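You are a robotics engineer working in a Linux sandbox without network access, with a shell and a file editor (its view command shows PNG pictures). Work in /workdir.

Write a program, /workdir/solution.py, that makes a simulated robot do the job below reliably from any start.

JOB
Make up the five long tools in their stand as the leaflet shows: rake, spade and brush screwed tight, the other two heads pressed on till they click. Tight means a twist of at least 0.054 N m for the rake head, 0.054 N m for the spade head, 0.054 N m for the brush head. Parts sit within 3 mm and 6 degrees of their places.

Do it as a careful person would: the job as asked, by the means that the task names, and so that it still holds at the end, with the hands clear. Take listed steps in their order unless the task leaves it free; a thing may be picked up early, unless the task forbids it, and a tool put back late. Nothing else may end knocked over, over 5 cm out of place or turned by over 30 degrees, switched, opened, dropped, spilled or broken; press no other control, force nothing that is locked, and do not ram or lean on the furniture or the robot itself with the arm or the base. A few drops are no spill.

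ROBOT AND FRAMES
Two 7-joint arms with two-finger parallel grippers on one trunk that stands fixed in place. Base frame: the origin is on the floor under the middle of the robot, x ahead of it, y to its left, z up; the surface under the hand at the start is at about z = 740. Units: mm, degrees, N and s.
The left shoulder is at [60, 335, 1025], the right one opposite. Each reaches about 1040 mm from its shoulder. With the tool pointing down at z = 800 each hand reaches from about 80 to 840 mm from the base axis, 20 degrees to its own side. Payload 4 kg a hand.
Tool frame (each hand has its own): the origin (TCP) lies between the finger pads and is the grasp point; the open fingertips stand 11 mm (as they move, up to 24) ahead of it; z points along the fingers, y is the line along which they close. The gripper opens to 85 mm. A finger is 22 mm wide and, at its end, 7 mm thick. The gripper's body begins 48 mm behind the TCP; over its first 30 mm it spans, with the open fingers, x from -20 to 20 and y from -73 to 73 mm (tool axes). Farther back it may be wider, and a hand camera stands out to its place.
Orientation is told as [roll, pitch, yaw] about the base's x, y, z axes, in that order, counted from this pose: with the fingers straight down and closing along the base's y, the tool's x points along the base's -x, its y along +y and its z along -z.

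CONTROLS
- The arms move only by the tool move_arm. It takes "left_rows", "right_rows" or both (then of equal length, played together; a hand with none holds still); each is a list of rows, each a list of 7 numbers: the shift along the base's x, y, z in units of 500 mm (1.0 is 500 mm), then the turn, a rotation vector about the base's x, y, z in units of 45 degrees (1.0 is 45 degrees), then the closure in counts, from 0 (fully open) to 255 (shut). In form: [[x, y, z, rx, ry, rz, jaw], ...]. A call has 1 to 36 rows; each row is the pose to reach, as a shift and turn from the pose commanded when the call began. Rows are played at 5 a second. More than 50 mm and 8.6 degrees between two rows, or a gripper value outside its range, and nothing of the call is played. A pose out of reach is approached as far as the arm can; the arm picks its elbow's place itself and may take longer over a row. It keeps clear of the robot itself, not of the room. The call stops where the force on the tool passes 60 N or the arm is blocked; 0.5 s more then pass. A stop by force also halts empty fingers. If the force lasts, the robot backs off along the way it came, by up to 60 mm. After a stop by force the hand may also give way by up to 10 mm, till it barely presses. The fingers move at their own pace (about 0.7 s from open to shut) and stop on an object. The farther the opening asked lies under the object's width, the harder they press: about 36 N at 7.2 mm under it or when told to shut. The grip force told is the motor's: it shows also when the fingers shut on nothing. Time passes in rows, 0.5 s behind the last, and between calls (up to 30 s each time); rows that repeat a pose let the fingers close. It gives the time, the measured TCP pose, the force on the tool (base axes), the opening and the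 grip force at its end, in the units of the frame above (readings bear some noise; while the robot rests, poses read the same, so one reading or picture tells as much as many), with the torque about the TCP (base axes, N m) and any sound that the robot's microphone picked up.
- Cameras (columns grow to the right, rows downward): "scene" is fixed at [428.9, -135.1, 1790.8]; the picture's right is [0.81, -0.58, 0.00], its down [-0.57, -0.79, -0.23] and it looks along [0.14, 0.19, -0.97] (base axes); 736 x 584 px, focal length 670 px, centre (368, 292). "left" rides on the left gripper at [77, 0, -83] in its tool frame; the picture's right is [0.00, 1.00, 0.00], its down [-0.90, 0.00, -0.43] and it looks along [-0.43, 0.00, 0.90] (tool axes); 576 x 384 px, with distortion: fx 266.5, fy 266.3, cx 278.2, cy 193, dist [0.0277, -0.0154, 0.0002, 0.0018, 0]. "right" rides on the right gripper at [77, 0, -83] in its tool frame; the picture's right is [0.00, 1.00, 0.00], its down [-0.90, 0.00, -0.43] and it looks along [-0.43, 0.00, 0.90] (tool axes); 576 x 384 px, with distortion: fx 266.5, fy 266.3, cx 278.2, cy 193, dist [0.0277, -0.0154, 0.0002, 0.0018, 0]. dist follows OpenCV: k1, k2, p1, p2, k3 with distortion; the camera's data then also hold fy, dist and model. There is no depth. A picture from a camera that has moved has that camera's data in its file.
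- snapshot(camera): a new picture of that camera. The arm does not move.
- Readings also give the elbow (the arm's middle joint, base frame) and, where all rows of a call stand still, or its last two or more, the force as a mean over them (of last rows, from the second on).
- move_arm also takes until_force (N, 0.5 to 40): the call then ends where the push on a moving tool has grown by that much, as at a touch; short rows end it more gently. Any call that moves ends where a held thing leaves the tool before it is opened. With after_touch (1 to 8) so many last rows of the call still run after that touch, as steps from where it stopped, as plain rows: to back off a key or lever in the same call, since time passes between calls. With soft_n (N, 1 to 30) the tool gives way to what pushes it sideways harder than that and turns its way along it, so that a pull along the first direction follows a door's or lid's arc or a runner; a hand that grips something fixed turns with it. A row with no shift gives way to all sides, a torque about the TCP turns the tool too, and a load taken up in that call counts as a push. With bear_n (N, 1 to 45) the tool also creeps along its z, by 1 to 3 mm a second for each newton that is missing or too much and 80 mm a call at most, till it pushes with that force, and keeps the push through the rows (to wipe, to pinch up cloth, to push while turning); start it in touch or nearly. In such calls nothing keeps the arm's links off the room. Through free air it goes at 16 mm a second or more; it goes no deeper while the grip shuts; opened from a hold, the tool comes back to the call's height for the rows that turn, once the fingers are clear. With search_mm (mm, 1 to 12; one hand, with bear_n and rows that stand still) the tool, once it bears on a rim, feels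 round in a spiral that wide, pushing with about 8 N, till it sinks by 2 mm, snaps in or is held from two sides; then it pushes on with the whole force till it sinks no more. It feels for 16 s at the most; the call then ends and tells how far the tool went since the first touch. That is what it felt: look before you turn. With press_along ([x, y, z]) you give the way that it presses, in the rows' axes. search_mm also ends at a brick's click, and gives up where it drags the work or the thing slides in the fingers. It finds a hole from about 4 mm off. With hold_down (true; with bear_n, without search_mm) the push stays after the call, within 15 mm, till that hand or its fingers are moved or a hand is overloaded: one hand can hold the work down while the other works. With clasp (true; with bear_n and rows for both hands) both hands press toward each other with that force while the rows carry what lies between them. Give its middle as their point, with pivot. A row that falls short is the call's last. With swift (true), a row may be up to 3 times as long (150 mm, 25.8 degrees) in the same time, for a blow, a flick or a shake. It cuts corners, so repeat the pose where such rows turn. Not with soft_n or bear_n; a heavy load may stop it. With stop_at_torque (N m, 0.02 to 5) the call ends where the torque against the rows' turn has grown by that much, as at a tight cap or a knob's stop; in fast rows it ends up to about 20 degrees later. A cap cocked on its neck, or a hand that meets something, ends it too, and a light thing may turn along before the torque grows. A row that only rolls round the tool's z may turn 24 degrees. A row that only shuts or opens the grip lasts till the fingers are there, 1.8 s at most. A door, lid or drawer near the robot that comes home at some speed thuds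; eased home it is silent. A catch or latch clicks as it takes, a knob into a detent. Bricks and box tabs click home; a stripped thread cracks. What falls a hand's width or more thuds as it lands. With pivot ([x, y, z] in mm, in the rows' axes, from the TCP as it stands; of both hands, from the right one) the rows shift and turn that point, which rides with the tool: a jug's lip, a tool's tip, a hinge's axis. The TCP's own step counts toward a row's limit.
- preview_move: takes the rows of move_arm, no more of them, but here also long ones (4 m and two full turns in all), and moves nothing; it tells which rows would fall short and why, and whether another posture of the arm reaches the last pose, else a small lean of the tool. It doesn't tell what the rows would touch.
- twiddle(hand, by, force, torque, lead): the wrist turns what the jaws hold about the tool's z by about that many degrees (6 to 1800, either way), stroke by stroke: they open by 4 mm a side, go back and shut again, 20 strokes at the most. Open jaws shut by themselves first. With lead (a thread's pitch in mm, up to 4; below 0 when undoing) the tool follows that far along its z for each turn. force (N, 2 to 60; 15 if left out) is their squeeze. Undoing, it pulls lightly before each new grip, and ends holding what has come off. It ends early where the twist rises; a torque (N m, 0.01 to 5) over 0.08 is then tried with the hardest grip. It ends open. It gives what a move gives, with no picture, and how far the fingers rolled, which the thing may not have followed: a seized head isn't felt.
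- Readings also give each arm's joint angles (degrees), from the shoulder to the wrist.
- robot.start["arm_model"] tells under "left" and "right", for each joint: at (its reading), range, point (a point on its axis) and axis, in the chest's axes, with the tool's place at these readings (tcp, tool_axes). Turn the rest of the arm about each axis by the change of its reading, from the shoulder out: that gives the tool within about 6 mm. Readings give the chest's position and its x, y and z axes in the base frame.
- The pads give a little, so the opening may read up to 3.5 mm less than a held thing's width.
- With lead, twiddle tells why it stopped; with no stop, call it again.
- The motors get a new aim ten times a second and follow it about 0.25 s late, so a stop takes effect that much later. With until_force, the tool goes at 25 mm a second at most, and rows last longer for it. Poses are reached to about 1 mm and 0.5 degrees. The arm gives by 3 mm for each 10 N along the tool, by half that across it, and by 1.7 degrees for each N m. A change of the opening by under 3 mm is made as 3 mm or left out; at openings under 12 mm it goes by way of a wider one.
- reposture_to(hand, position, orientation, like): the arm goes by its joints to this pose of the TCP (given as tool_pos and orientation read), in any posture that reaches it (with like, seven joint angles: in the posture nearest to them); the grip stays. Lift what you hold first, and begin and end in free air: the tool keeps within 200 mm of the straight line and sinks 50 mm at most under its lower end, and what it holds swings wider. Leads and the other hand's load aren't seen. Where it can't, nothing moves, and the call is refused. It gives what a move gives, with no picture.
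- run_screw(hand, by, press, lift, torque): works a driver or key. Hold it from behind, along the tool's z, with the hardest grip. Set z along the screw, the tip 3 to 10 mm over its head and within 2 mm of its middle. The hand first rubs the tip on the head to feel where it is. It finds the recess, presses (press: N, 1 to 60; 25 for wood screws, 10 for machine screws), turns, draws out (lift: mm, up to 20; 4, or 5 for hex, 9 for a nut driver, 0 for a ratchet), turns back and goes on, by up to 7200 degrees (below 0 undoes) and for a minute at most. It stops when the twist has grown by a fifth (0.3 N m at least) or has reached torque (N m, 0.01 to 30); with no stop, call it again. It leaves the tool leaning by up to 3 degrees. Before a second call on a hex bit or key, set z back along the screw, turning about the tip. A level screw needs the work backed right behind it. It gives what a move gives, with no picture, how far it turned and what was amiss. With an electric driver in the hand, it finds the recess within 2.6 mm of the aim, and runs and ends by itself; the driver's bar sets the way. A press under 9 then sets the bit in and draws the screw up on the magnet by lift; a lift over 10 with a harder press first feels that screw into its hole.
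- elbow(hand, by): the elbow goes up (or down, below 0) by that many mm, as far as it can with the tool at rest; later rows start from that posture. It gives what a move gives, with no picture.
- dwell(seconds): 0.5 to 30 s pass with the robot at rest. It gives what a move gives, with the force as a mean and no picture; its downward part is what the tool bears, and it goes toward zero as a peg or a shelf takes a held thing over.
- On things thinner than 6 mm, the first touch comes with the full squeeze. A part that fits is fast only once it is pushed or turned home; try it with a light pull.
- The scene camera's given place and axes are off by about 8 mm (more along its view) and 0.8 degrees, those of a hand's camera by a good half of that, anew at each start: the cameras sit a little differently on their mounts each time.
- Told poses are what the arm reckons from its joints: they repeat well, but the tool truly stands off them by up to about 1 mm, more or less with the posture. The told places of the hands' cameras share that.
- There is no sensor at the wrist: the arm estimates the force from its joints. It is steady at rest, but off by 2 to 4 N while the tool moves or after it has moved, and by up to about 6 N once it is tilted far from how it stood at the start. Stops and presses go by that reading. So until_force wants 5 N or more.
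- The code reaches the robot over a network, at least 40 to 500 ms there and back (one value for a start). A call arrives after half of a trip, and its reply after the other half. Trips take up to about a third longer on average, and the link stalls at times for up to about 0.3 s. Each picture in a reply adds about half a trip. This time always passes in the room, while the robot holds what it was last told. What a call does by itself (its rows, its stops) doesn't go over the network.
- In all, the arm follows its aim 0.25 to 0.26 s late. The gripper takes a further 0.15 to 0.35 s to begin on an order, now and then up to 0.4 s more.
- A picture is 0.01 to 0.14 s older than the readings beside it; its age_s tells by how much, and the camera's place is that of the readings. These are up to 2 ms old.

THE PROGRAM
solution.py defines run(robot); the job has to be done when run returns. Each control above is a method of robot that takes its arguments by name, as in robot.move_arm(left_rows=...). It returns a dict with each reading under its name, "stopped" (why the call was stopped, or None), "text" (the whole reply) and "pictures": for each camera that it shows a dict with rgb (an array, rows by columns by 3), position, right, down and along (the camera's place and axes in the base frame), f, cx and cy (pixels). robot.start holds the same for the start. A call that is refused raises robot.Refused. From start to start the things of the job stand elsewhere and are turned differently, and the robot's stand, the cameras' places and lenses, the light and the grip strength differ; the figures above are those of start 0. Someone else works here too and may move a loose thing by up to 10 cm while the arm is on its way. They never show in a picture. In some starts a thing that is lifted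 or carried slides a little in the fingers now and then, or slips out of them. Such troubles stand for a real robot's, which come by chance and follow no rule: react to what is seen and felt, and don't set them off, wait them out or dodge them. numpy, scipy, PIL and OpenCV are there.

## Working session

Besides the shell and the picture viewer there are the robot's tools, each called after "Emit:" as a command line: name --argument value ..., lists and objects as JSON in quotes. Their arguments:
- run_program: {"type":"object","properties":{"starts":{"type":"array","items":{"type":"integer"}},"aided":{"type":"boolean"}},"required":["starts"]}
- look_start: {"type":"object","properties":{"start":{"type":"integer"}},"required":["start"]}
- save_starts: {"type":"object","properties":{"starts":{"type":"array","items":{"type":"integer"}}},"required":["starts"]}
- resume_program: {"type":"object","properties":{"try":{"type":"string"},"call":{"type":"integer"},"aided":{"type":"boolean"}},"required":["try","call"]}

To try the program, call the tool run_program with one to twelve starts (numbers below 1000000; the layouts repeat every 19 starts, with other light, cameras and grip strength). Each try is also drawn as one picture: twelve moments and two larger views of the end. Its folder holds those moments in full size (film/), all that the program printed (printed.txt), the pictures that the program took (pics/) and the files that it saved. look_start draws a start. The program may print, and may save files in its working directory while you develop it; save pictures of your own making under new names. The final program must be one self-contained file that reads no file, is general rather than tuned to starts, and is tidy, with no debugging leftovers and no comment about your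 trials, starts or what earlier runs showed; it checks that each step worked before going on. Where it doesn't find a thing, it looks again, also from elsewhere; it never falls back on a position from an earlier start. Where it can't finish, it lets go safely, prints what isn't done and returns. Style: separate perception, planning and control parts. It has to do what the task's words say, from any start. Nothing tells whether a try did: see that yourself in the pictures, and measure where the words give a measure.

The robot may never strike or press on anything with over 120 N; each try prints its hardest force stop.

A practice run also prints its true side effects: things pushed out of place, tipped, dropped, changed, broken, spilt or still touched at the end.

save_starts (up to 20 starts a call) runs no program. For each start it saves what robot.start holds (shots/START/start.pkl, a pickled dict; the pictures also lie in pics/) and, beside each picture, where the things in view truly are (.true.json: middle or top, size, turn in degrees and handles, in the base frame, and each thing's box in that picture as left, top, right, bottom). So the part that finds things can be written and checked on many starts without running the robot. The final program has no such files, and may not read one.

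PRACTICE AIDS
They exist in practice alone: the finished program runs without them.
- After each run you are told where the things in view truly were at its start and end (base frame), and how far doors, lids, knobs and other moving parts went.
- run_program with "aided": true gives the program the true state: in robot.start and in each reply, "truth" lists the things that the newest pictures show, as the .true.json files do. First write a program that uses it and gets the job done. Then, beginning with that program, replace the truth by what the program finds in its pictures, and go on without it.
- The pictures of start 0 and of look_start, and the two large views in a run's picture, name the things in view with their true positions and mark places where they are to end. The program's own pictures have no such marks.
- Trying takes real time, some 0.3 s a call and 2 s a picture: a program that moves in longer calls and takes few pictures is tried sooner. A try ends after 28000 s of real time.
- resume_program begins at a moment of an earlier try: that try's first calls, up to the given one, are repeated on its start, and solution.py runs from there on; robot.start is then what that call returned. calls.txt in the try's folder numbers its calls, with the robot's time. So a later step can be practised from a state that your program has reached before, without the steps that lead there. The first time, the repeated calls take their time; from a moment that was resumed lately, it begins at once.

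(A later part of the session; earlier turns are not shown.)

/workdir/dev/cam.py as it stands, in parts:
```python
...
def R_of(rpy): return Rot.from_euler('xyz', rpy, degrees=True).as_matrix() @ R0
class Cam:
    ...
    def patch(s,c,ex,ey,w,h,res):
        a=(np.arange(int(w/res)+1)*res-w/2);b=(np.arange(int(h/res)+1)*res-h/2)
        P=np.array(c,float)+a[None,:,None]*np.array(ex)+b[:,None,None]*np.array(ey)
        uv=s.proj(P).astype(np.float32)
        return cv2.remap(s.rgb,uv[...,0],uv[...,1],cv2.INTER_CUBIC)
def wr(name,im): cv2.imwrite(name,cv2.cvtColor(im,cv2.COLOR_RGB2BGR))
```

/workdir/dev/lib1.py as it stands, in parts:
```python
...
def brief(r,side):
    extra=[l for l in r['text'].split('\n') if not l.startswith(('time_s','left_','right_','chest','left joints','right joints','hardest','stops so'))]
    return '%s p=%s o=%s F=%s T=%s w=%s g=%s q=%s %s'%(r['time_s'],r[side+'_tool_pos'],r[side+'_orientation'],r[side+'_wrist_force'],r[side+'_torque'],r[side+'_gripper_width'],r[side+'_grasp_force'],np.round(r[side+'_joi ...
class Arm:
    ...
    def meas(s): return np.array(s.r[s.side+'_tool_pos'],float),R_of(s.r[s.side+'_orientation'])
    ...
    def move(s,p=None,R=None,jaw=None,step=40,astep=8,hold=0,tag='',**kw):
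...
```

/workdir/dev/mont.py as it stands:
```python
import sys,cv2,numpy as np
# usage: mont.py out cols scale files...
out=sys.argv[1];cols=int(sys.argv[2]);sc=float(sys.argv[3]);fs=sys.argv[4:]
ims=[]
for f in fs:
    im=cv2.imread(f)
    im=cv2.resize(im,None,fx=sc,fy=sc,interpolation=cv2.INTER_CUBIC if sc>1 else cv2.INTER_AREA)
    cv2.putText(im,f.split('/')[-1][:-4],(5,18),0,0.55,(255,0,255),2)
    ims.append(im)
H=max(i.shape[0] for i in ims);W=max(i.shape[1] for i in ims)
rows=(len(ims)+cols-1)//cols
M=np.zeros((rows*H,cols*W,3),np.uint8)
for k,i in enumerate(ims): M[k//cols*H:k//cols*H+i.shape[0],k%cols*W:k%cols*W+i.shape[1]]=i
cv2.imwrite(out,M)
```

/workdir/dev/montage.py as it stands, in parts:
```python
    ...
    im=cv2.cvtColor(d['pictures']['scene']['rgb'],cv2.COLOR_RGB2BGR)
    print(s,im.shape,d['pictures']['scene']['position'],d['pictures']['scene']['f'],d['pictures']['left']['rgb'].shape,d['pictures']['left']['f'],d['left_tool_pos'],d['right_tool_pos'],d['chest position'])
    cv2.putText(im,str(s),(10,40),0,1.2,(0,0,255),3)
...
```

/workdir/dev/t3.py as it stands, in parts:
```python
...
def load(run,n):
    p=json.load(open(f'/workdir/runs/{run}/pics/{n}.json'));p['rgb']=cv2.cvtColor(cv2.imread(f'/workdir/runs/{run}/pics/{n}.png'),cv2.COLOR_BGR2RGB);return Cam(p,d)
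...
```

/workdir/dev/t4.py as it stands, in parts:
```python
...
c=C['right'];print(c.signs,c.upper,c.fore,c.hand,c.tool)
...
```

Emit:
run_program --starts '[0]' --aided true

```text
start 0: the program ran to its end; ended at 90 s after 44 calls; force stops 0; side effects: none; picture: runs/017_start0/film.png
truly, at the start (base frame, mm): tool stand middle [697.0, -33.0, 761.0], turned -96.0 degrees; red tool handle middle [540.0, -37.0, 748.0], turned -94.0 degrees; ferrule middle [721.0, 176.0, 747.0], turned -27.0 degrees; yellow tool handle middle [529.0, 101.0, 748.0], turned -86.0 degrees; ferrule middle [782.0, 318.0, 747.0], turned -53.0 degrees; green tool handle middle [520.0, -84.0, 748.0], turned -92.0 degrees; ferrule middle [431.0, 9.0, 747.0], turned -123.0 degrees; blue tool handle middle [533.0, 58.0, 748.0], turned -85.0 degrees; ferrule middle [622.0, 143.0, 747.0], turned -64.0 degrees; white tool handle middle [545.0, 0.0, 748.0], turned -90.0 degrees; ferrule middle [553.0, 227.0, 747.0], turned 42.0 degrees; rake head middle [797.0, -1.0, 745.0], turned 146.0 degrees; spade head middle [652.0, -228.0, 745.0], turned 94.0 degrees; brush head middle [572.0, -188.0, 747.0], turned 147.0 degrees; tamper head middle [689.0, -328.0, 751.0], turned 179.0 degrees; wiper head middle [544.0, -318.0, 748.0], turned 98.0 degrees
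truly, at the end (base frame, mm): tool stand middle [697.0, -33.0, 761.0], turned -96.0 degrees; red tool handle middle [540.0, -37.0, 748.0], turned -94.0 degrees; ferrule middle [721.0, 176.0, 747.0], turned -27.0 degrees; yellow tool handle middle [529.0, 101.0, 748.0], turned -86.0 degrees; ferrule middle [782.0, 318.0, 747.0], turned -53.0 degrees; green tool handle middle [520.0, -84.0, 748.0], turned -92.0 degrees; ferrule middle [431.0, 9.0, 747.0], turned -123.0 degrees; blue tool handle middle [533.0, 58.0, 748.0], turned -85.0 degrees; ferrule middle [622.0, 143.0, 747.0], turned -64.0 degrees; white tool handle middle [545.0, 0.0, 748.0], turned -90.0 degrees; rake head middle [797.0, -1.0, 745.0], turned 146.0 degrees; spade head middle [652.0, -228.0, 745.0], turned 94.0 degrees; brush head middle [572.0, -188.0, 747.0], turned 147.0 degrees; tamper head middle [689.0, -328.0, 751.0], turned 179.0 degrees; wiper head middle [544.0, -318.0, 748.0], turned 98.0 degrees; leaflet middle [962.0, 49.0, 873.0], turned -94.0 degrees
.5   1.4 126.5 -42.9 -70.8   5.5] 35.6 perr [-0.1 -0.5  0. ]
solution.py:187: UserWarning: Gimbal lock detected. Setting third angle to zero since it is not possible to uniquely determine all angles.
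  go('right',Pose(np.array([680,-100,900.]),tool_axes(0,90)),-1)
right True want [ 36.6  63.2   0.3 114.9 -36.5 -88.3   0.9] got [ 37.3  63.3   1.1 114.9 -36.9 -87.9   0.1] 37.4 perr [-0.6 -0.2 -0.6]
left True want [ 27.6  11.1   2.  106.1  23.4  44.3 -35.5] got [ 27.1  11.1   1.2 106.1  23.8  44.3 -35.9] 40.0 perr [-0.3 -0.6  0. ]
left True want [ 77.2  17.7  57.8 129.9  -8.1  -5.3   0.3] got [ 78.1  18.   58.9 129.8  -3.3  -5.   -4.5] 43.4 perr [-0.6  0.1  0.2]
left True want [ 19.5  30.3   7.4 140.3  23.  -58.   -2.7] got [ 19.9  30.2   7.7 140.2  22.9 -57.7  -2.8] 47.0 perr [ 0.3  0.  -0.1]
left True want [ -6.   57.7  -6.5 121.3  62.9 -80.6  -4.7] got [ -7.7  58.   -8.7 121.2  63.3 -78.8  -3.7] 49.9 perr [ 0.2  0.2 -0.3]
refused it found no way there; nothing moved [ 10.7  19.2   0.7  82.2  -0.2  78.5 -10. ] [  -2.1   85.8   -8.4   81.1   80.4 -104.2  -31. ]
right True want [ 37.   63.3   0.8 114.9 -36.7 -88.1 -44.5] got [ 36.9  63.3   0.8 114.9 -36.5 -88.1 -44.3] 59.0 perr [ 0.1  0.1 -0. ]
right True want [ 36.6  63.2   0.3 114.9 -36.5 -88.3 -89.1] got [ 35.8  63.2  -0.8 114.9 -36.1 -88.8 -88.4] 62.2 perr [-0.2  0.1 -0.2]
right True want [ 36.   63.2  -0.5 114.9 -36.2 -88.7 -43.6] got [ 36.3  63.2  -0.2 114.9 -36.4 -88.5 -43.8] 73.3 perr [-0.2  0.4  0.4]
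right True want [ 36.2  63.2  -0.2 114.9 -36.3 -88.6   1.2] got [ 37.2  63.1   1.  114.8 -37.  -87.6   0.5] 76.5 perr [-0.1 -0.1 -0.5]
right True want [ 36.4  63.2   0.1 114.9 -36.4 -88.4  46.1] got [ 37.9  63.1   2.  115.  -37.1 -87.1  44.7] 79.6 perr [-0.4 -0.1 -0.2]
right True want [ 36.6  63.2   0.3 114.9 -36.5 -88.3  90.9] got [ 38.6  63.2   2.8 114.8 -37.5 -86.9  89.3] 82.7 perr [-0.1 -0.2  0.2]
right True want [ 37.6  63.2   1.6 114.8 -37.  -87.6  45.1] got [ 38.8  63.3   3.2 114.7 -37.6 -86.7  43.9] 86.2 perr [ 0.1  0.1 -0.1]
solution.py:196: UserWarning: Gimbal lock detected. Setting third angle to zero since it is not possible to uniquely determine all angles.
  go('right',Pose(np.array([680,-100,900.]),tool_axes(0,90)),-1)
right True want [ 36.6  63.2   0.3 114.9 -36.5 -88.3   0.9] got [ 37.2  63.1   1.2 115.  -36.7 -87.7   0.3] 89.3 perr [-0.2 -0.4  0.4]
refused it found no way there; nothing moved [ -7.6  58.   -8.7 121.2  63.3 -78.8  -3.7] [  -2.2   79.1    0.4  103.5   85.5 -113.3  -26.1]
```

```bash
cd /workdir; ls runs/017_start0/pics; python3 dev/mont.py dev/a.png 3 1 runs/017_start0/pics/*left.png
```

```text
000_left.json
000_left.png
000_right.json
000_right.png
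000_scene.json
000_scene.png
029_left.json
029_left.png
031_left.json
031_left.png
034_left.json
034_left.png
039_left.json
039_left.png
041_left.json
041_left.png
044_left.json
044_left.png
046_left.json
046_left.png
053_left.json
053_left.png
058_left.json
058_left.png
```

View /workdir/dev/a.png

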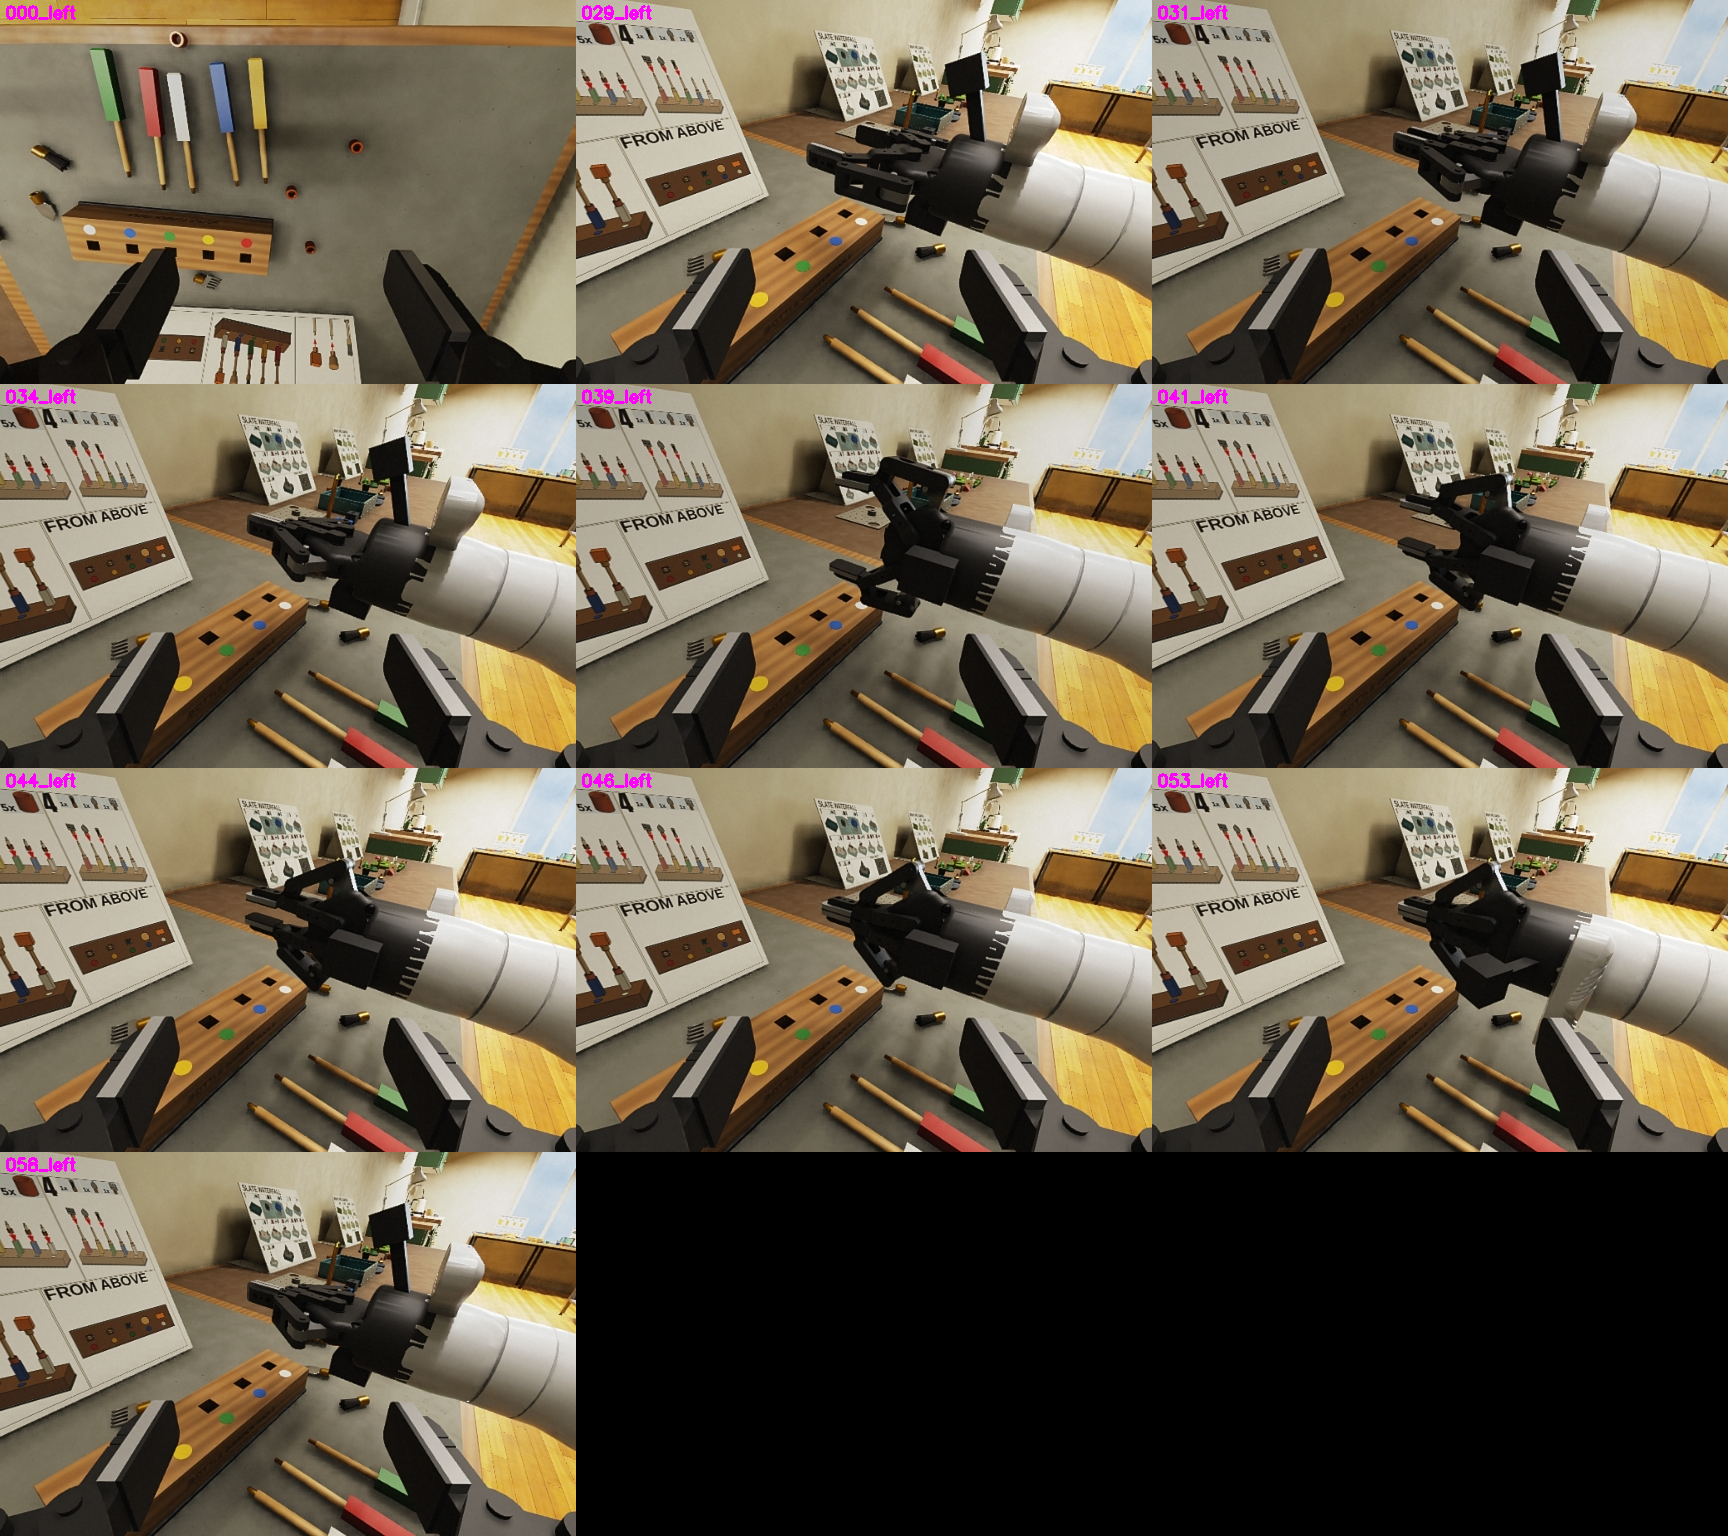

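```bash
cd /workdir; cat > dev/t5.py <<'EOF'
import sys;sys.path.insert(0,'/workdir/dev')
from cam import *
LOG=pickle.load(open('runs/017_start0/log.pkl','rb'))
ims=[]
for tag,r,p in LOG:
    if tag not in('side0','side255','top0','top140','top255','bottom'):continue
    C=Cam(p);R=R_of(r['right_orientation']);o=np.array(r['right_tool_pos'])
    print(tag,R.T@(C.o-o),r['right_gripper_width'])
    up=R[:,0] if tag.startswith('side') else R[:,1]*np.sign(R[2,1])
    res=.45
    im=C.patch(o-R[:,2]*120,-R[:,2],-up,340,240,res)
    im=(255*(im/255.)**.5).astype(np.uint8)
    for z in range(40,-290,-20):
        u=int((50-z)/res);cv2.line(im,(u,0),(u,999),(0,255,255) if z%100==0 else (0,0,255),1);cv2.putText(im,str(z),(u,12),0,.35,(255,0,0),1)
    for x in range(-100,101,20):
        v=int((120-x)/res);cv2.line(im,(0,v),(999,v),(0,255,255) if x%100==0 else (0,0,255),1);cv2.putText(im,str(x),(0,v),0,.35,(255,0,0),1)
    ims.append(im)
wr('dev/a.png',np.vstack([np.hstack(ims[i:i+2]) for i in(0,2,4)]))
EOF
python3 dev/t5.py
```

```text
side0 [  99.         -238.25843236 -138.61605032] 85.1
side255 [  99.         -238.25843236 -138.61605032] 0.0
top0 [-238.37172658  -97.94223509 -138.67115257] 85.1
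top140 [-238.47172643  -97.94206055 -138.67115226] 38.0
top255 [-238.47172643  -97.94206055 -138.67115226] 0.0
bottom [ 238.04246381   98.91561292 -139.43237409] 0.0
```

View /workdir/dev/a.png

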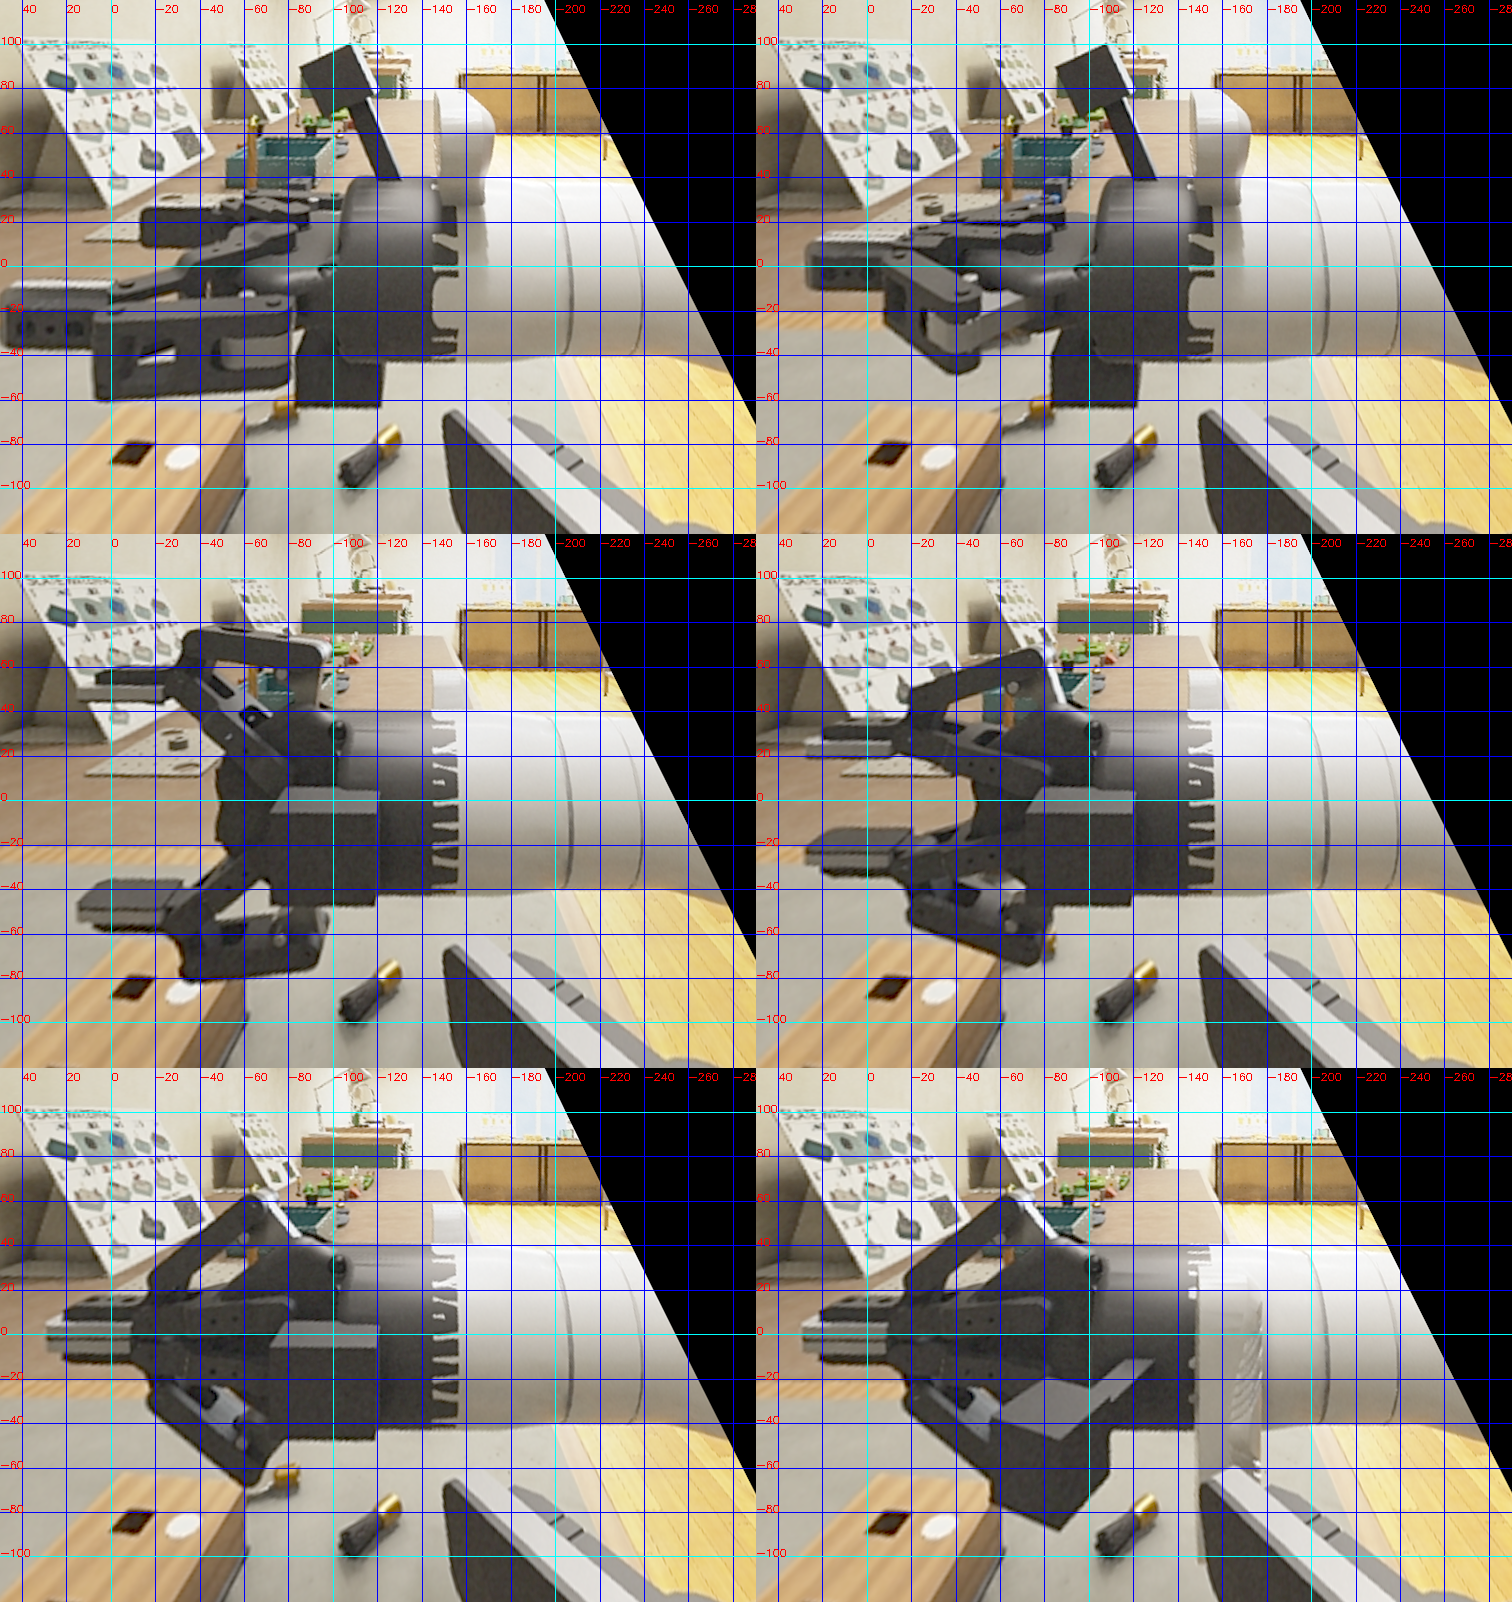

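```bash
cd /workdir; python3 - <<'EOF'
import pickle
LOG=pickle.load(open('runs/005_start0/log.pkl','rb'))
print([(t,c) for t,c,r in LOG])
EOF
ls runs/015_start0/pics/*.png | tr '\n' ' '; python3 dev/mont.py dev/a.png 3 1 $(ls runs/015_start0/pics/*right.png | sed -n '2,6p;13,16p'); ls runs/008_start0/pics/*.png runs/007_start0/pics/*.png| tr '\n' ' '
```

```text
[('start', None), ('cal', 'right'), ('cal', 'right'), ('cal', 'right'), ('cal', 'right'), ('cal', 'right'), ('cal', 'right'), ('cal', 'right'), ('cal', 'right'), ('cal', 'right'), ('cal', 'right'), ('handle', 'right'), ('handle', 'right'), ('ferr', 'right'), ('', 'right'), ('hand', 'right'), ('hand', 'right'), ('hand', 'right'), ('own', 'left'), ('hand', 'right'), ('own', 'left'), ('hand', 'right'), ('own', 'left'), ('hand', 'right'), ('own', 'left'), ('hand', 'right'), ('own', 'left'), ('ferr', 'left'), ('ferr', 'left'), ('ferr', 'left')]
runs/015_start0/pics/463_right.png runs/015_start0/pics/465_right.png runs/015_start0/pics/467_right.png runs/015_start0/pics/474_right.png runs/015_start0/pics/476_right.png runs/015_start0/pics/478_right.png runs/015_start0/pics/480_right.png runs/015_start0/pics/482_right.png runs/015_start0/pics/484_right.png runs/015_start0/pics/486_right.png runs/015_start0/pics/488_right.png runs/015_start0/pics/490_right.png runs/015_start0/pics/498_right.png runs/015_start0/pics/500_right.png runs/015_start0/pics/502_right.png runs/015_start0/pics/508_right.png runs/015_start0/pics/510_right.png runs/015_start0/pics/512_right.png runs/015_start0/pics/514_right.png runs/015_start0/pics/516_right.png runs/015_start0/pics/518_right.png runs/015_start0/pics/520_right.png runs/015_start0/pics/522_right.png runs/015_start0/pics/525_right.png runs/015_start0/pics/532_right.png runs/015_start0/pics/534_right.png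 runs/015_start0/pics/536_right.png runs/015_start0/pics/542_right.png runs/015_start0/pics/544_right.png runs/015_start0/pics/546_right.png runs/015_start0/pics/548_right.png runs/015_start0/pics/551_right.png runs/007_start0/pics/000_left.png runs/007_start0/pics/000_right.png runs/007_start0/pics/000_scene.png runs/007_start0/pics/008_right.png runs/007_start0/pics/010_right.png runs/007_start0/pics/020_right.png runs/007_start0/pics/023_right.png runs/007_start0/pics/030_right.png runs/007_start0/pics/032_right.png runs/007_start0/pics/042_right.png runs/007_start0/pics/045_right.png runs/007_start0/pics/052_right.png runs/007_start0/pics/054_right.png runs/007_start0/pics/064_right.png runs/007_start0/pics/067_right.png runs/007_start0/pics/075_right.png runs/007_start0/pics/077_right.png runs/007_start0/pics/087_right.png runs/007_start0/pics/090_right.png runs/007_start0/pics/097_right.png runs/007_start0/pics/099_right.png runs/007_start0/pics/109_right.png runs/007_start0/pics/111_right.png runs/007_start0/pics/114_right.png runs/007_start0/pics/116_right.png runs/007_start0/pics/118_right.png runs/007_start0/pics/120_right.png runs/007_start0/pics/123_right.png runs/007_start0/pics/125_right.png runs/007_start0/pics/128_right.png runs/008_start0/pics/138_left.png runs/008_start0/pics/143_left.png runs/008_start0/pics/146_left.png runs/008_start0/pics/155_left.png runs/008_start0/pics/161_left.png runs/008_start0/pics/163_left.png runs/008_start0/pics/172_left.png runs/008_start0/pics/177_left.png runs/008_start0/pics/180_left.png runs/008_start0/pics/188_left.png runs/008_start0/pics/194_left.png runs/008_start0/pics/197_left.png runs/008_start0/pics/205_left.png runs/008_start0/pics/211_left.png runs/008_start0/pics/213_left.png runs/008_start0/pics/218_left.png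 
```

View /workdir/dev/a.png

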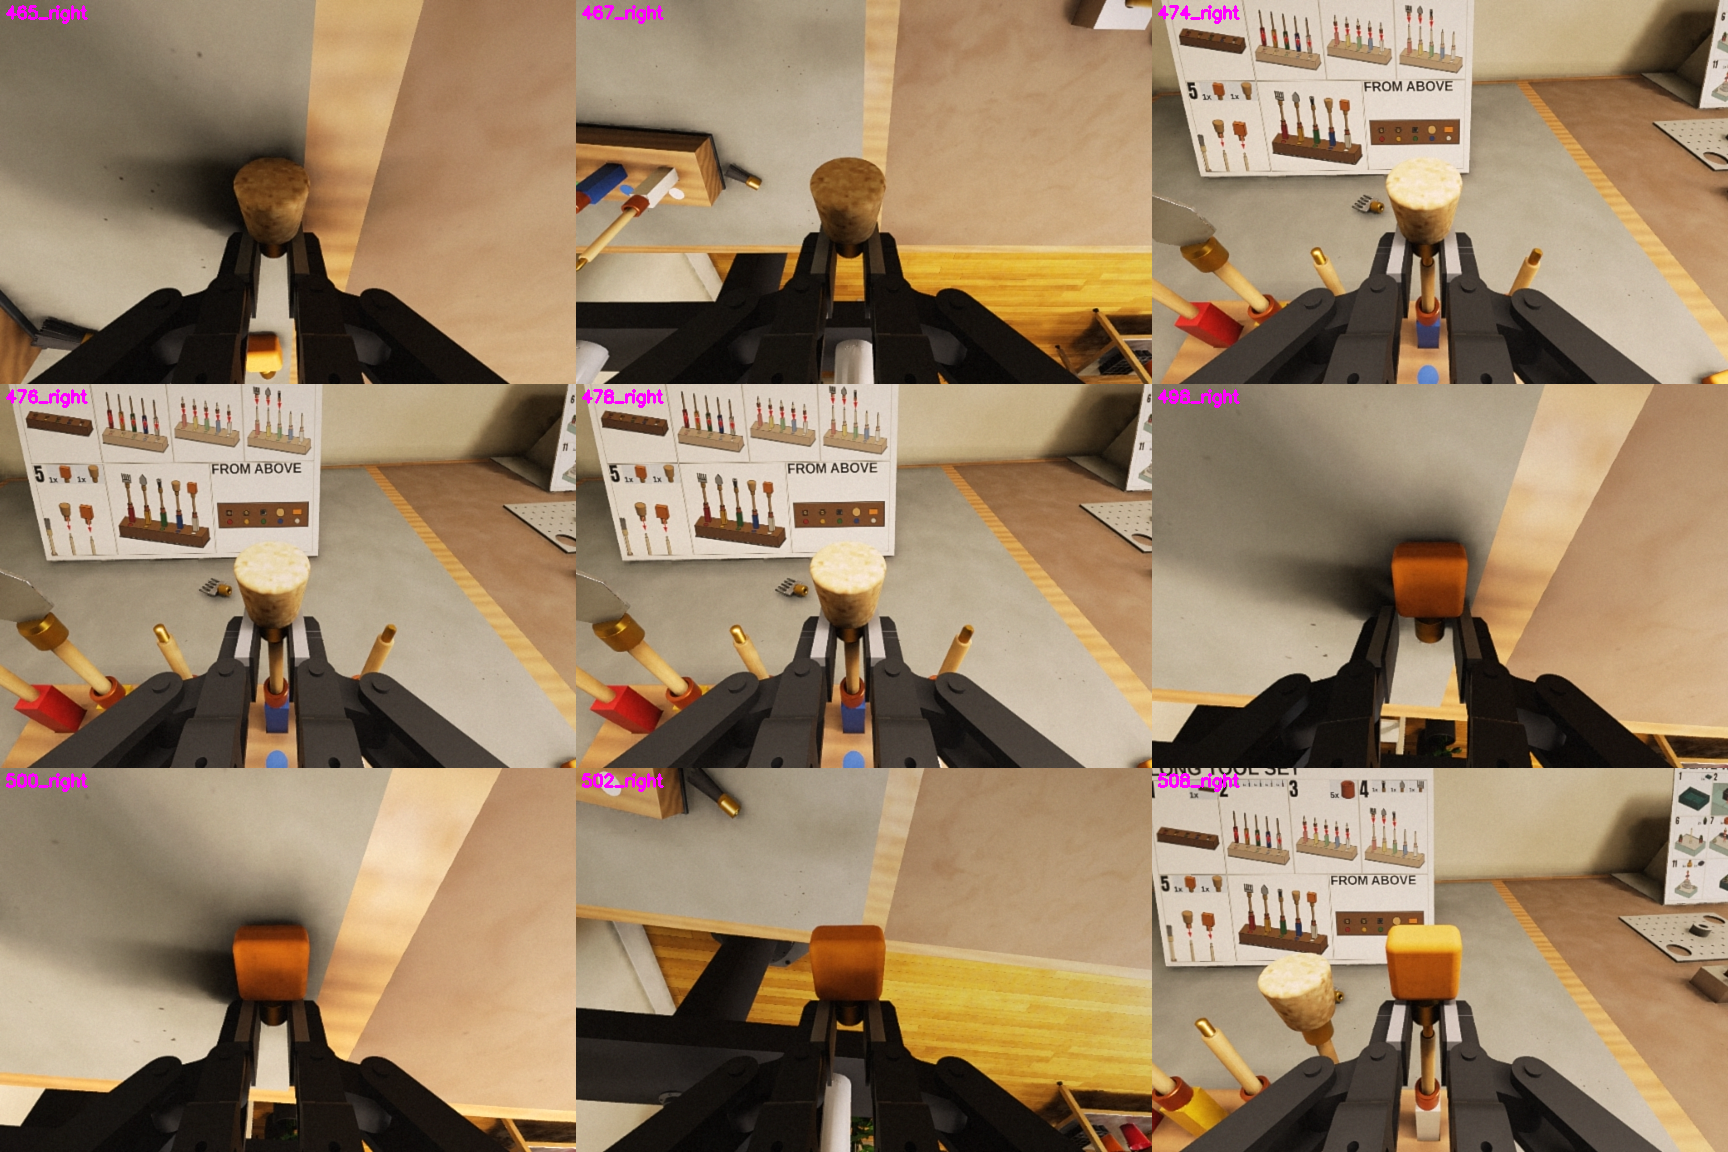

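```bash
cd /workdir; grep -n "616.6\|615.5\|665.2" runs/015_start0/calls.txt; cat dev/lib1.py > solution.py; cat >> solution.py <<'EOF'
def run(robot):
    A=Arm(robot,'right'); A.jaw=255; A.verbose=False
    p0=A.p.copy(); R=A.R.copy(); p0[0]+=1.5
    def tr():
        t=robot.snapshot(camera='right'); return [(x['centre'],x['tilt']) for x in t['truth'] if x['name'].startswith(('tamper','blue'))]
    for dx,dy in [(d,-.5) for d in (-4,-3,-2,-1,0,1,2,3,4)]+[(0,d) for d in (-3.5,-2.5,-1.5,.5,1.5,2.5)]:
        A.move(p0+[dx,dy,10],R); A.move(p0+[dx,dy,-4],R,step=7); a=A.meas()[0]
        r=A.move(A.p+[0,0,-14],step=1.5,until_force=6); b=A.meas()[0]
        r=A.move(hold=7,bear_n=8,press_along=[0,0,-1]); c=A.meas()[0]
        print(dx,dy,'hover',(a-p0).round(1),'touch',(b-p0).round(1),'bear',(c-p0).round(1),r['right_wrist_force'],r.get('heard'))
        if c[2]<p0[2]-15: print(tr())
        A.move(c+[0,0,12],step=4)
    for dx in (-3.5,3.5):
        A.move(p0+[dx,0,10],R); A.move(p0+[dx,0,-4],R,step=7); a=A.meas()[0]
        r=A.move(A.p+[0,0,-14],step=1.5,until_force=6); b=A.meas()[0]
        r=A.move(hold=2,bear_n=10,search_mm=5,press_along=[0,0,-1]); c=A.meas()[0]
        print(dx,'search hover',(a-p0).round(1),'touch',(b-p0).round(1),'bear',(c-p0).round(1),brief(r,'right'),tr())
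        A.move(c+[0,0,12],step=4)
EOF
```

```text
412:412 615.5 s move_arm
413:413 616.6 s move_arm
446:446 665.2 s move_arm
```

Emit:
resume_program --try "015_start0" --call 413 --aided true

```text
start 0: the program ran to its end; ended at 787 s after 87 calls; force stops 0; side effects: tool handle3 is still touched; tool head3 is still touched; picture: runs/018_start0/film.png
truly, at the start (base frame, mm): tool stand middle [697.0, -33.0, 761.0], turned -96.0 degrees; red tool handle middle [540.0, -37.0, 748.0], turned -94.0 degrees; ferrule middle [721.0, 176.0, 747.0], turned -27.0 degrees; yellow tool handle middle [529.0, 101.0, 748.0], turned -86.0 degrees; ferrule middle [782.0, 318.0, 747.0], turned -53.0 degrees; green tool handle middle [520.0, -84.0, 748.0], turned -92.0 degrees; ferrule middle [431.0, 9.0, 747.0], turned -123.0 degrees; blue tool handle middle [533.0, 58.0, 748.0], turned -85.0 degrees; ferrule middle [622.0, 143.0, 747.0], turned -64.0 degrees; white tool handle middle [545.0, 0.0, 748.0], turned -90.0 degrees; ferrule middle [553.0, 227.0, 747.0], turned 42.0 degrees; rake head middle [797.0, -1.0, 745.0], turned 146.0 degrees; spade head middle [652.0, -228.0, 745.0], turned 94.0 degrees; brush head middle [572.0, -188.0, 747.0], turned 147.0 degrees; tamper head middle [689.0, -328.0, 751.0], turned 179.0 degrees; wiper head middle [544.0, -318.0, 748.0], turned 98.0 degrees
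truly, at the end (base frame, mm): tool stand middle [604.0, -13.0, 761.0], turned -95.0 degrees; red tool handle middle [622.0, 96.0, 830.0], turned -95.0 degrees; ferrule middle [613.0, -14.0, 837.0], turned 16.0 degrees; yellow tool handle middle [617.0, 41.0, 830.0], turned -97.0 degrees; ferrule middle [607.0, -68.0, 838.0], turned -54.0 degrees; green tool handle middle [612.0, -14.0, 830.0], turned -95.0 degrees; ferrule middle [603.0, -123.0, 837.0], turned -123.0 degrees; blue tool handle middle [607.0, -68.0, 830.0], turned -95.0 degrees; ferrule middle [596.0, 145.0, 747.0], turned -72.0 degrees; white tool handle middle [603.0, -123.0, 830.0], turned -95.0 degrees; ferrule middle [617.0, 41.0, 837.0], turned 45.0 degrees; rake head middle [797.0, -1.0, 745.0], turned 146.0 degrees; spade head middle [617.0, 41.0, 926.0], turned 99.0 degrees; brush head middle [572.0, -188.0, 747.0], turned 147.0 degrees; tamper head middle [612.0, -64.0, 937.0], turned 175.0 degrees; wiper head middle [544.0, -318.0, 748.0], turned 98.0 degrees
-4 -0.5 hover [-3.4  0.  -4.2] touch [-2.7  1.3 -7.8] bear [-2.5  0.4 -8.4] [-0.7, -0.4, 7.6] None
-3 -0.5 hover [-2.  -0.6 -3.7] touch [-2.8 -0.5 -7.7] bear [-1.6 -0.2 -7.9] [2.0, 1.2, 8.0] None
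-2 -0.5 hover [-2.1 -0.2 -4.4] touch [-1.7  0.  -8. ] bear [-1.6  0.4 -8.3] [1.5, 1.6, 8.4] None
-1 -0.5 hover [-1.3 -0.3 -3.9] touch [  0.4   0.  -10.2] bear [  0.3   0.  -12.3] [0.7, 1.1, 7.2] None
0 -0.5 hover [-0.8 -1.  -8.2] touch [ -0.1  -0.1 -12.1] bear [  0.   -0.9 -12.2] [2.5, 1.5, 7.1] None
1 -0.5 hover [-0.1  0.  -8.3] touch [  0.5   0.  -12.2] bear [  1.   -0.4 -12.5] [1.1, 1.8, 7.2] None
2 -0.5 hover [ 2.4 -0.7 -3.6] touch [  3.1  -0.5 -12.4] bear [  3.2  -0.5 -12.4] [1.1, 0.7, 7.2] None
3 -0.5 hover [ 2.6 -0.2 -4. ] touch [  3.5  -0.2 -12.2] bear [  3.4  -0.3 -12.7] [-1.7, 1.8, 7.8] None
4 -0.5 hover [ 3.5 -0.7 -8.2] touch [  3.3  -0.1 -12.1] bear [  4.1   0.  -12.1] [-1.6, 1.7, 9.0] None
0 -3.5 hover [-0.2 -2.7 -4.2] touch [  0.3  -2.5 -12.2] bear [  0.4  -2.6 -12.6] [2.0, 1.2, 7.3] None
0 -2.5 hover [ 0.2 -1.9 -4.1] touch [  0.7  -1.9 -12.3] bear [  1.2  -1.9 -12.6] [0.4, 1.7, 6.9] None
0 -1.5 hover [-0.2 -1.9 -4.3] touch [  0.5  -2.  -12.5] bear [  0.8  -1.7 -12.8] [0.9, 1.9, 8.2] None
0 0.5 hover [-0.3  0.5 -8.3] touch [ -0.8   0.9 -12.4] bear [ -0.5   1.2 -12.6] [0.0, 1.2, 7.1] None
0 1.5 hover [-0.7  1.5 -8.5] touch [  0.3   1.  -12.2] bear [ -0.1   1.2 -12.4] [0.2, 0.6, 8.2] None
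0 2.5 hover [-0.3  2.3 -8.1] touch [  0.5   2.1 -11.9] bear [  0.8   2.5 -12.4] [0.6, 0.5, 7.5] None
-3.5 search hover [-4.  -0.4 -7. ] touch [ -3.4   0.  -12.3] bear [ -2.9   5.4 -13.6] 761.6 p=[586.8, -61.3, 910.5] o=[0.2, 70.5, 174.9] F=[0.1, -1.3, 6.4] T=[-0.01, -0.17, 0.13] w=14.0 g=35.7 q=[44, 46, -10, 120, 119, 69, -163] ['the right tool went since the first touch: [0.7, 5.4, -1.1]'] [([606.0, -66.0, 830.0], 3), ([604.0, -63.0, 925.0], 1)]
3.5 search hover [ 3.3 -0.1 -3.8] touch [ 4.4 -0.2 -7.9] bear [ 6.2  4.7 -8.3] 785.1 p=[595.9, -62.0, 915.8] o=[-1.0, 71.3, 173.9] F=[-0.7, 0.8, 8.1] T=[0.03, 0.0, -0.04] w=14.0 g=35.6 q=[42, 47, -11, 119, 120, 70, -162] ['the right tool went since the first touch: [2.2, 5.0, 0.0]'] [([609.0, -67.0, 830.0], 2), ([613.0, -64.0, 931.0], 0)]
```

```bash
cd /workdir; cut -c1-700 runs/018_start0/printed.txt
```

```text
-4 -0.5 hover [-3.4  0.  -4.2] touch [-2.7  1.3 -7.8] bear [-2.5  0.4 -8.4] [-0.7, -0.4, 7.6] None
-3 -0.5 hover [-2.  -0.6 -3.7] touch [-2.8 -0.5 -7.7] bear [-1.6 -0.2 -7.9] [2.0, 1.2, 8.0] None
-2 -0.5 hover [-2.1 -0.2 -4.4] touch [-1.7  0.  -8. ] bear [-1.6  0.4 -8.3] [1.5, 1.6, 8.4] None
-1 -0.5 hover [-1.3 -0.3 -3.9] touch [  0.4   0.  -10.2] bear [  0.3   0.  -12.3] [0.7, 1.1, 7.2] None
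0 -0.5 hover [-0.8 -1.  -8.2] touch [ -0.1  -0.1 -12.1] bear [  0.   -0.9 -12.2] [2.5, 1.5, 7.1] None
1 -0.5 hover [-0.1  0.  -8.3] touch [  0.5   0.  -12.2] bear [  1.   -0.4 -12.5] [1.1, 1.8, 7.2] None
2 -0.5 hover [ 2.4 -0.7 -3.6] touch [  3.1  -0.5 -12.4] bear [  3.2  -0.5 -12.4] [1.1, 0.7, 7.2] None
3 -0.5 hover [ 2.6 -0.2 -4. ] touch [  3.5  -0.2 -12.2] bear [  3.4  -0.3 -12.7] [-1.7, 1.8, 7.8] None
4 -0.5 hover [ 3.5 -0.7 -8.2] touch [  3.3  -0.1 -12.1] bear [  4.1   0.  -12.1] [-1.6, 1.7, 9.0] None
0 -3.5 hover [-0.2 -2.7 -4.2] touch [  0.3  -2.5 -12.2] bear [  0.4  -2.6 -12.6] [2.0, 1.2, 7.3] None
0 -2.5 hover [ 0.2 -1.9 -4.1] touch [  0.7  -1.9 -12.3] bear [  1.2  -1.9 -12.6] [0.4, 1.7, 6.9] None
0 -1.5 hover [-0.2 -1.9 -4.3] touch [  0.5  -2.  -12.5] bear [  0.8  -1.7 -12.8] [0.9, 1.9, 8.2] None
0 0.5 hover [-0.3  0.5 -8.3] touch [ -0.8   0.9 -12.4] bear [ -0.5   1.2 -12.6] [0.0, 1.2, 7.1] None
0 1.5 hover [-0.7  1.5 -8.5] touch [  0.3   1.  -12.2] bear [ -0.1   1.2 -12.4] [0.2, 0.6, 8.2] None
0 2.5 hover [-0.3  2.3 -8.1] touch [  0.5   2.1 -11.9] bear [  0.8   2.5 -12.4] [0.6, 0.5, 7.5] None
-3.5 search hover [-4.  -0.4 -7. ] touch [ -3.4   0.  -12.3] bear [ -2.9   5.4 -13.6] 761.6 p=[586.8, -61.3, 910.5] o=[0.2, 70.5, 174.9] F=[0.1, -1.3, 6.4] T=[-0.01, -0.17, 0.13] w=14.0 g=35.7 q=[44, 46, -10, 120, 119, 69, -163] ['the right tool went since the first touch: [0.7, 5.4, -1.1]'] [([606.0, -66.0, 830.0], 3), ([604.0, -63.0, 925.0], 1)]
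3.5 search hover [ 3.3 -0.1 -3.8] touch [ 4.4 -0.2 -7.9] bear [ 6.2  4.7 -8.3] 785.1 p=[595.9, -62.0, 915.8] o=[-1.0, 71.3, 173.9] F=[-0.7, 0.8, 8.1] T=[0.03, 0.0, -0.04] w=14.0 g=35.6 q=[42, 47, -11, 119, 120, 70, -162] ['the right tool went since the first touch: [2.2, 5.0, 0.0]'] [([609.0, -67.0, 830.0], 2), ([613.0, -64.0, 931.0], 0)]
```

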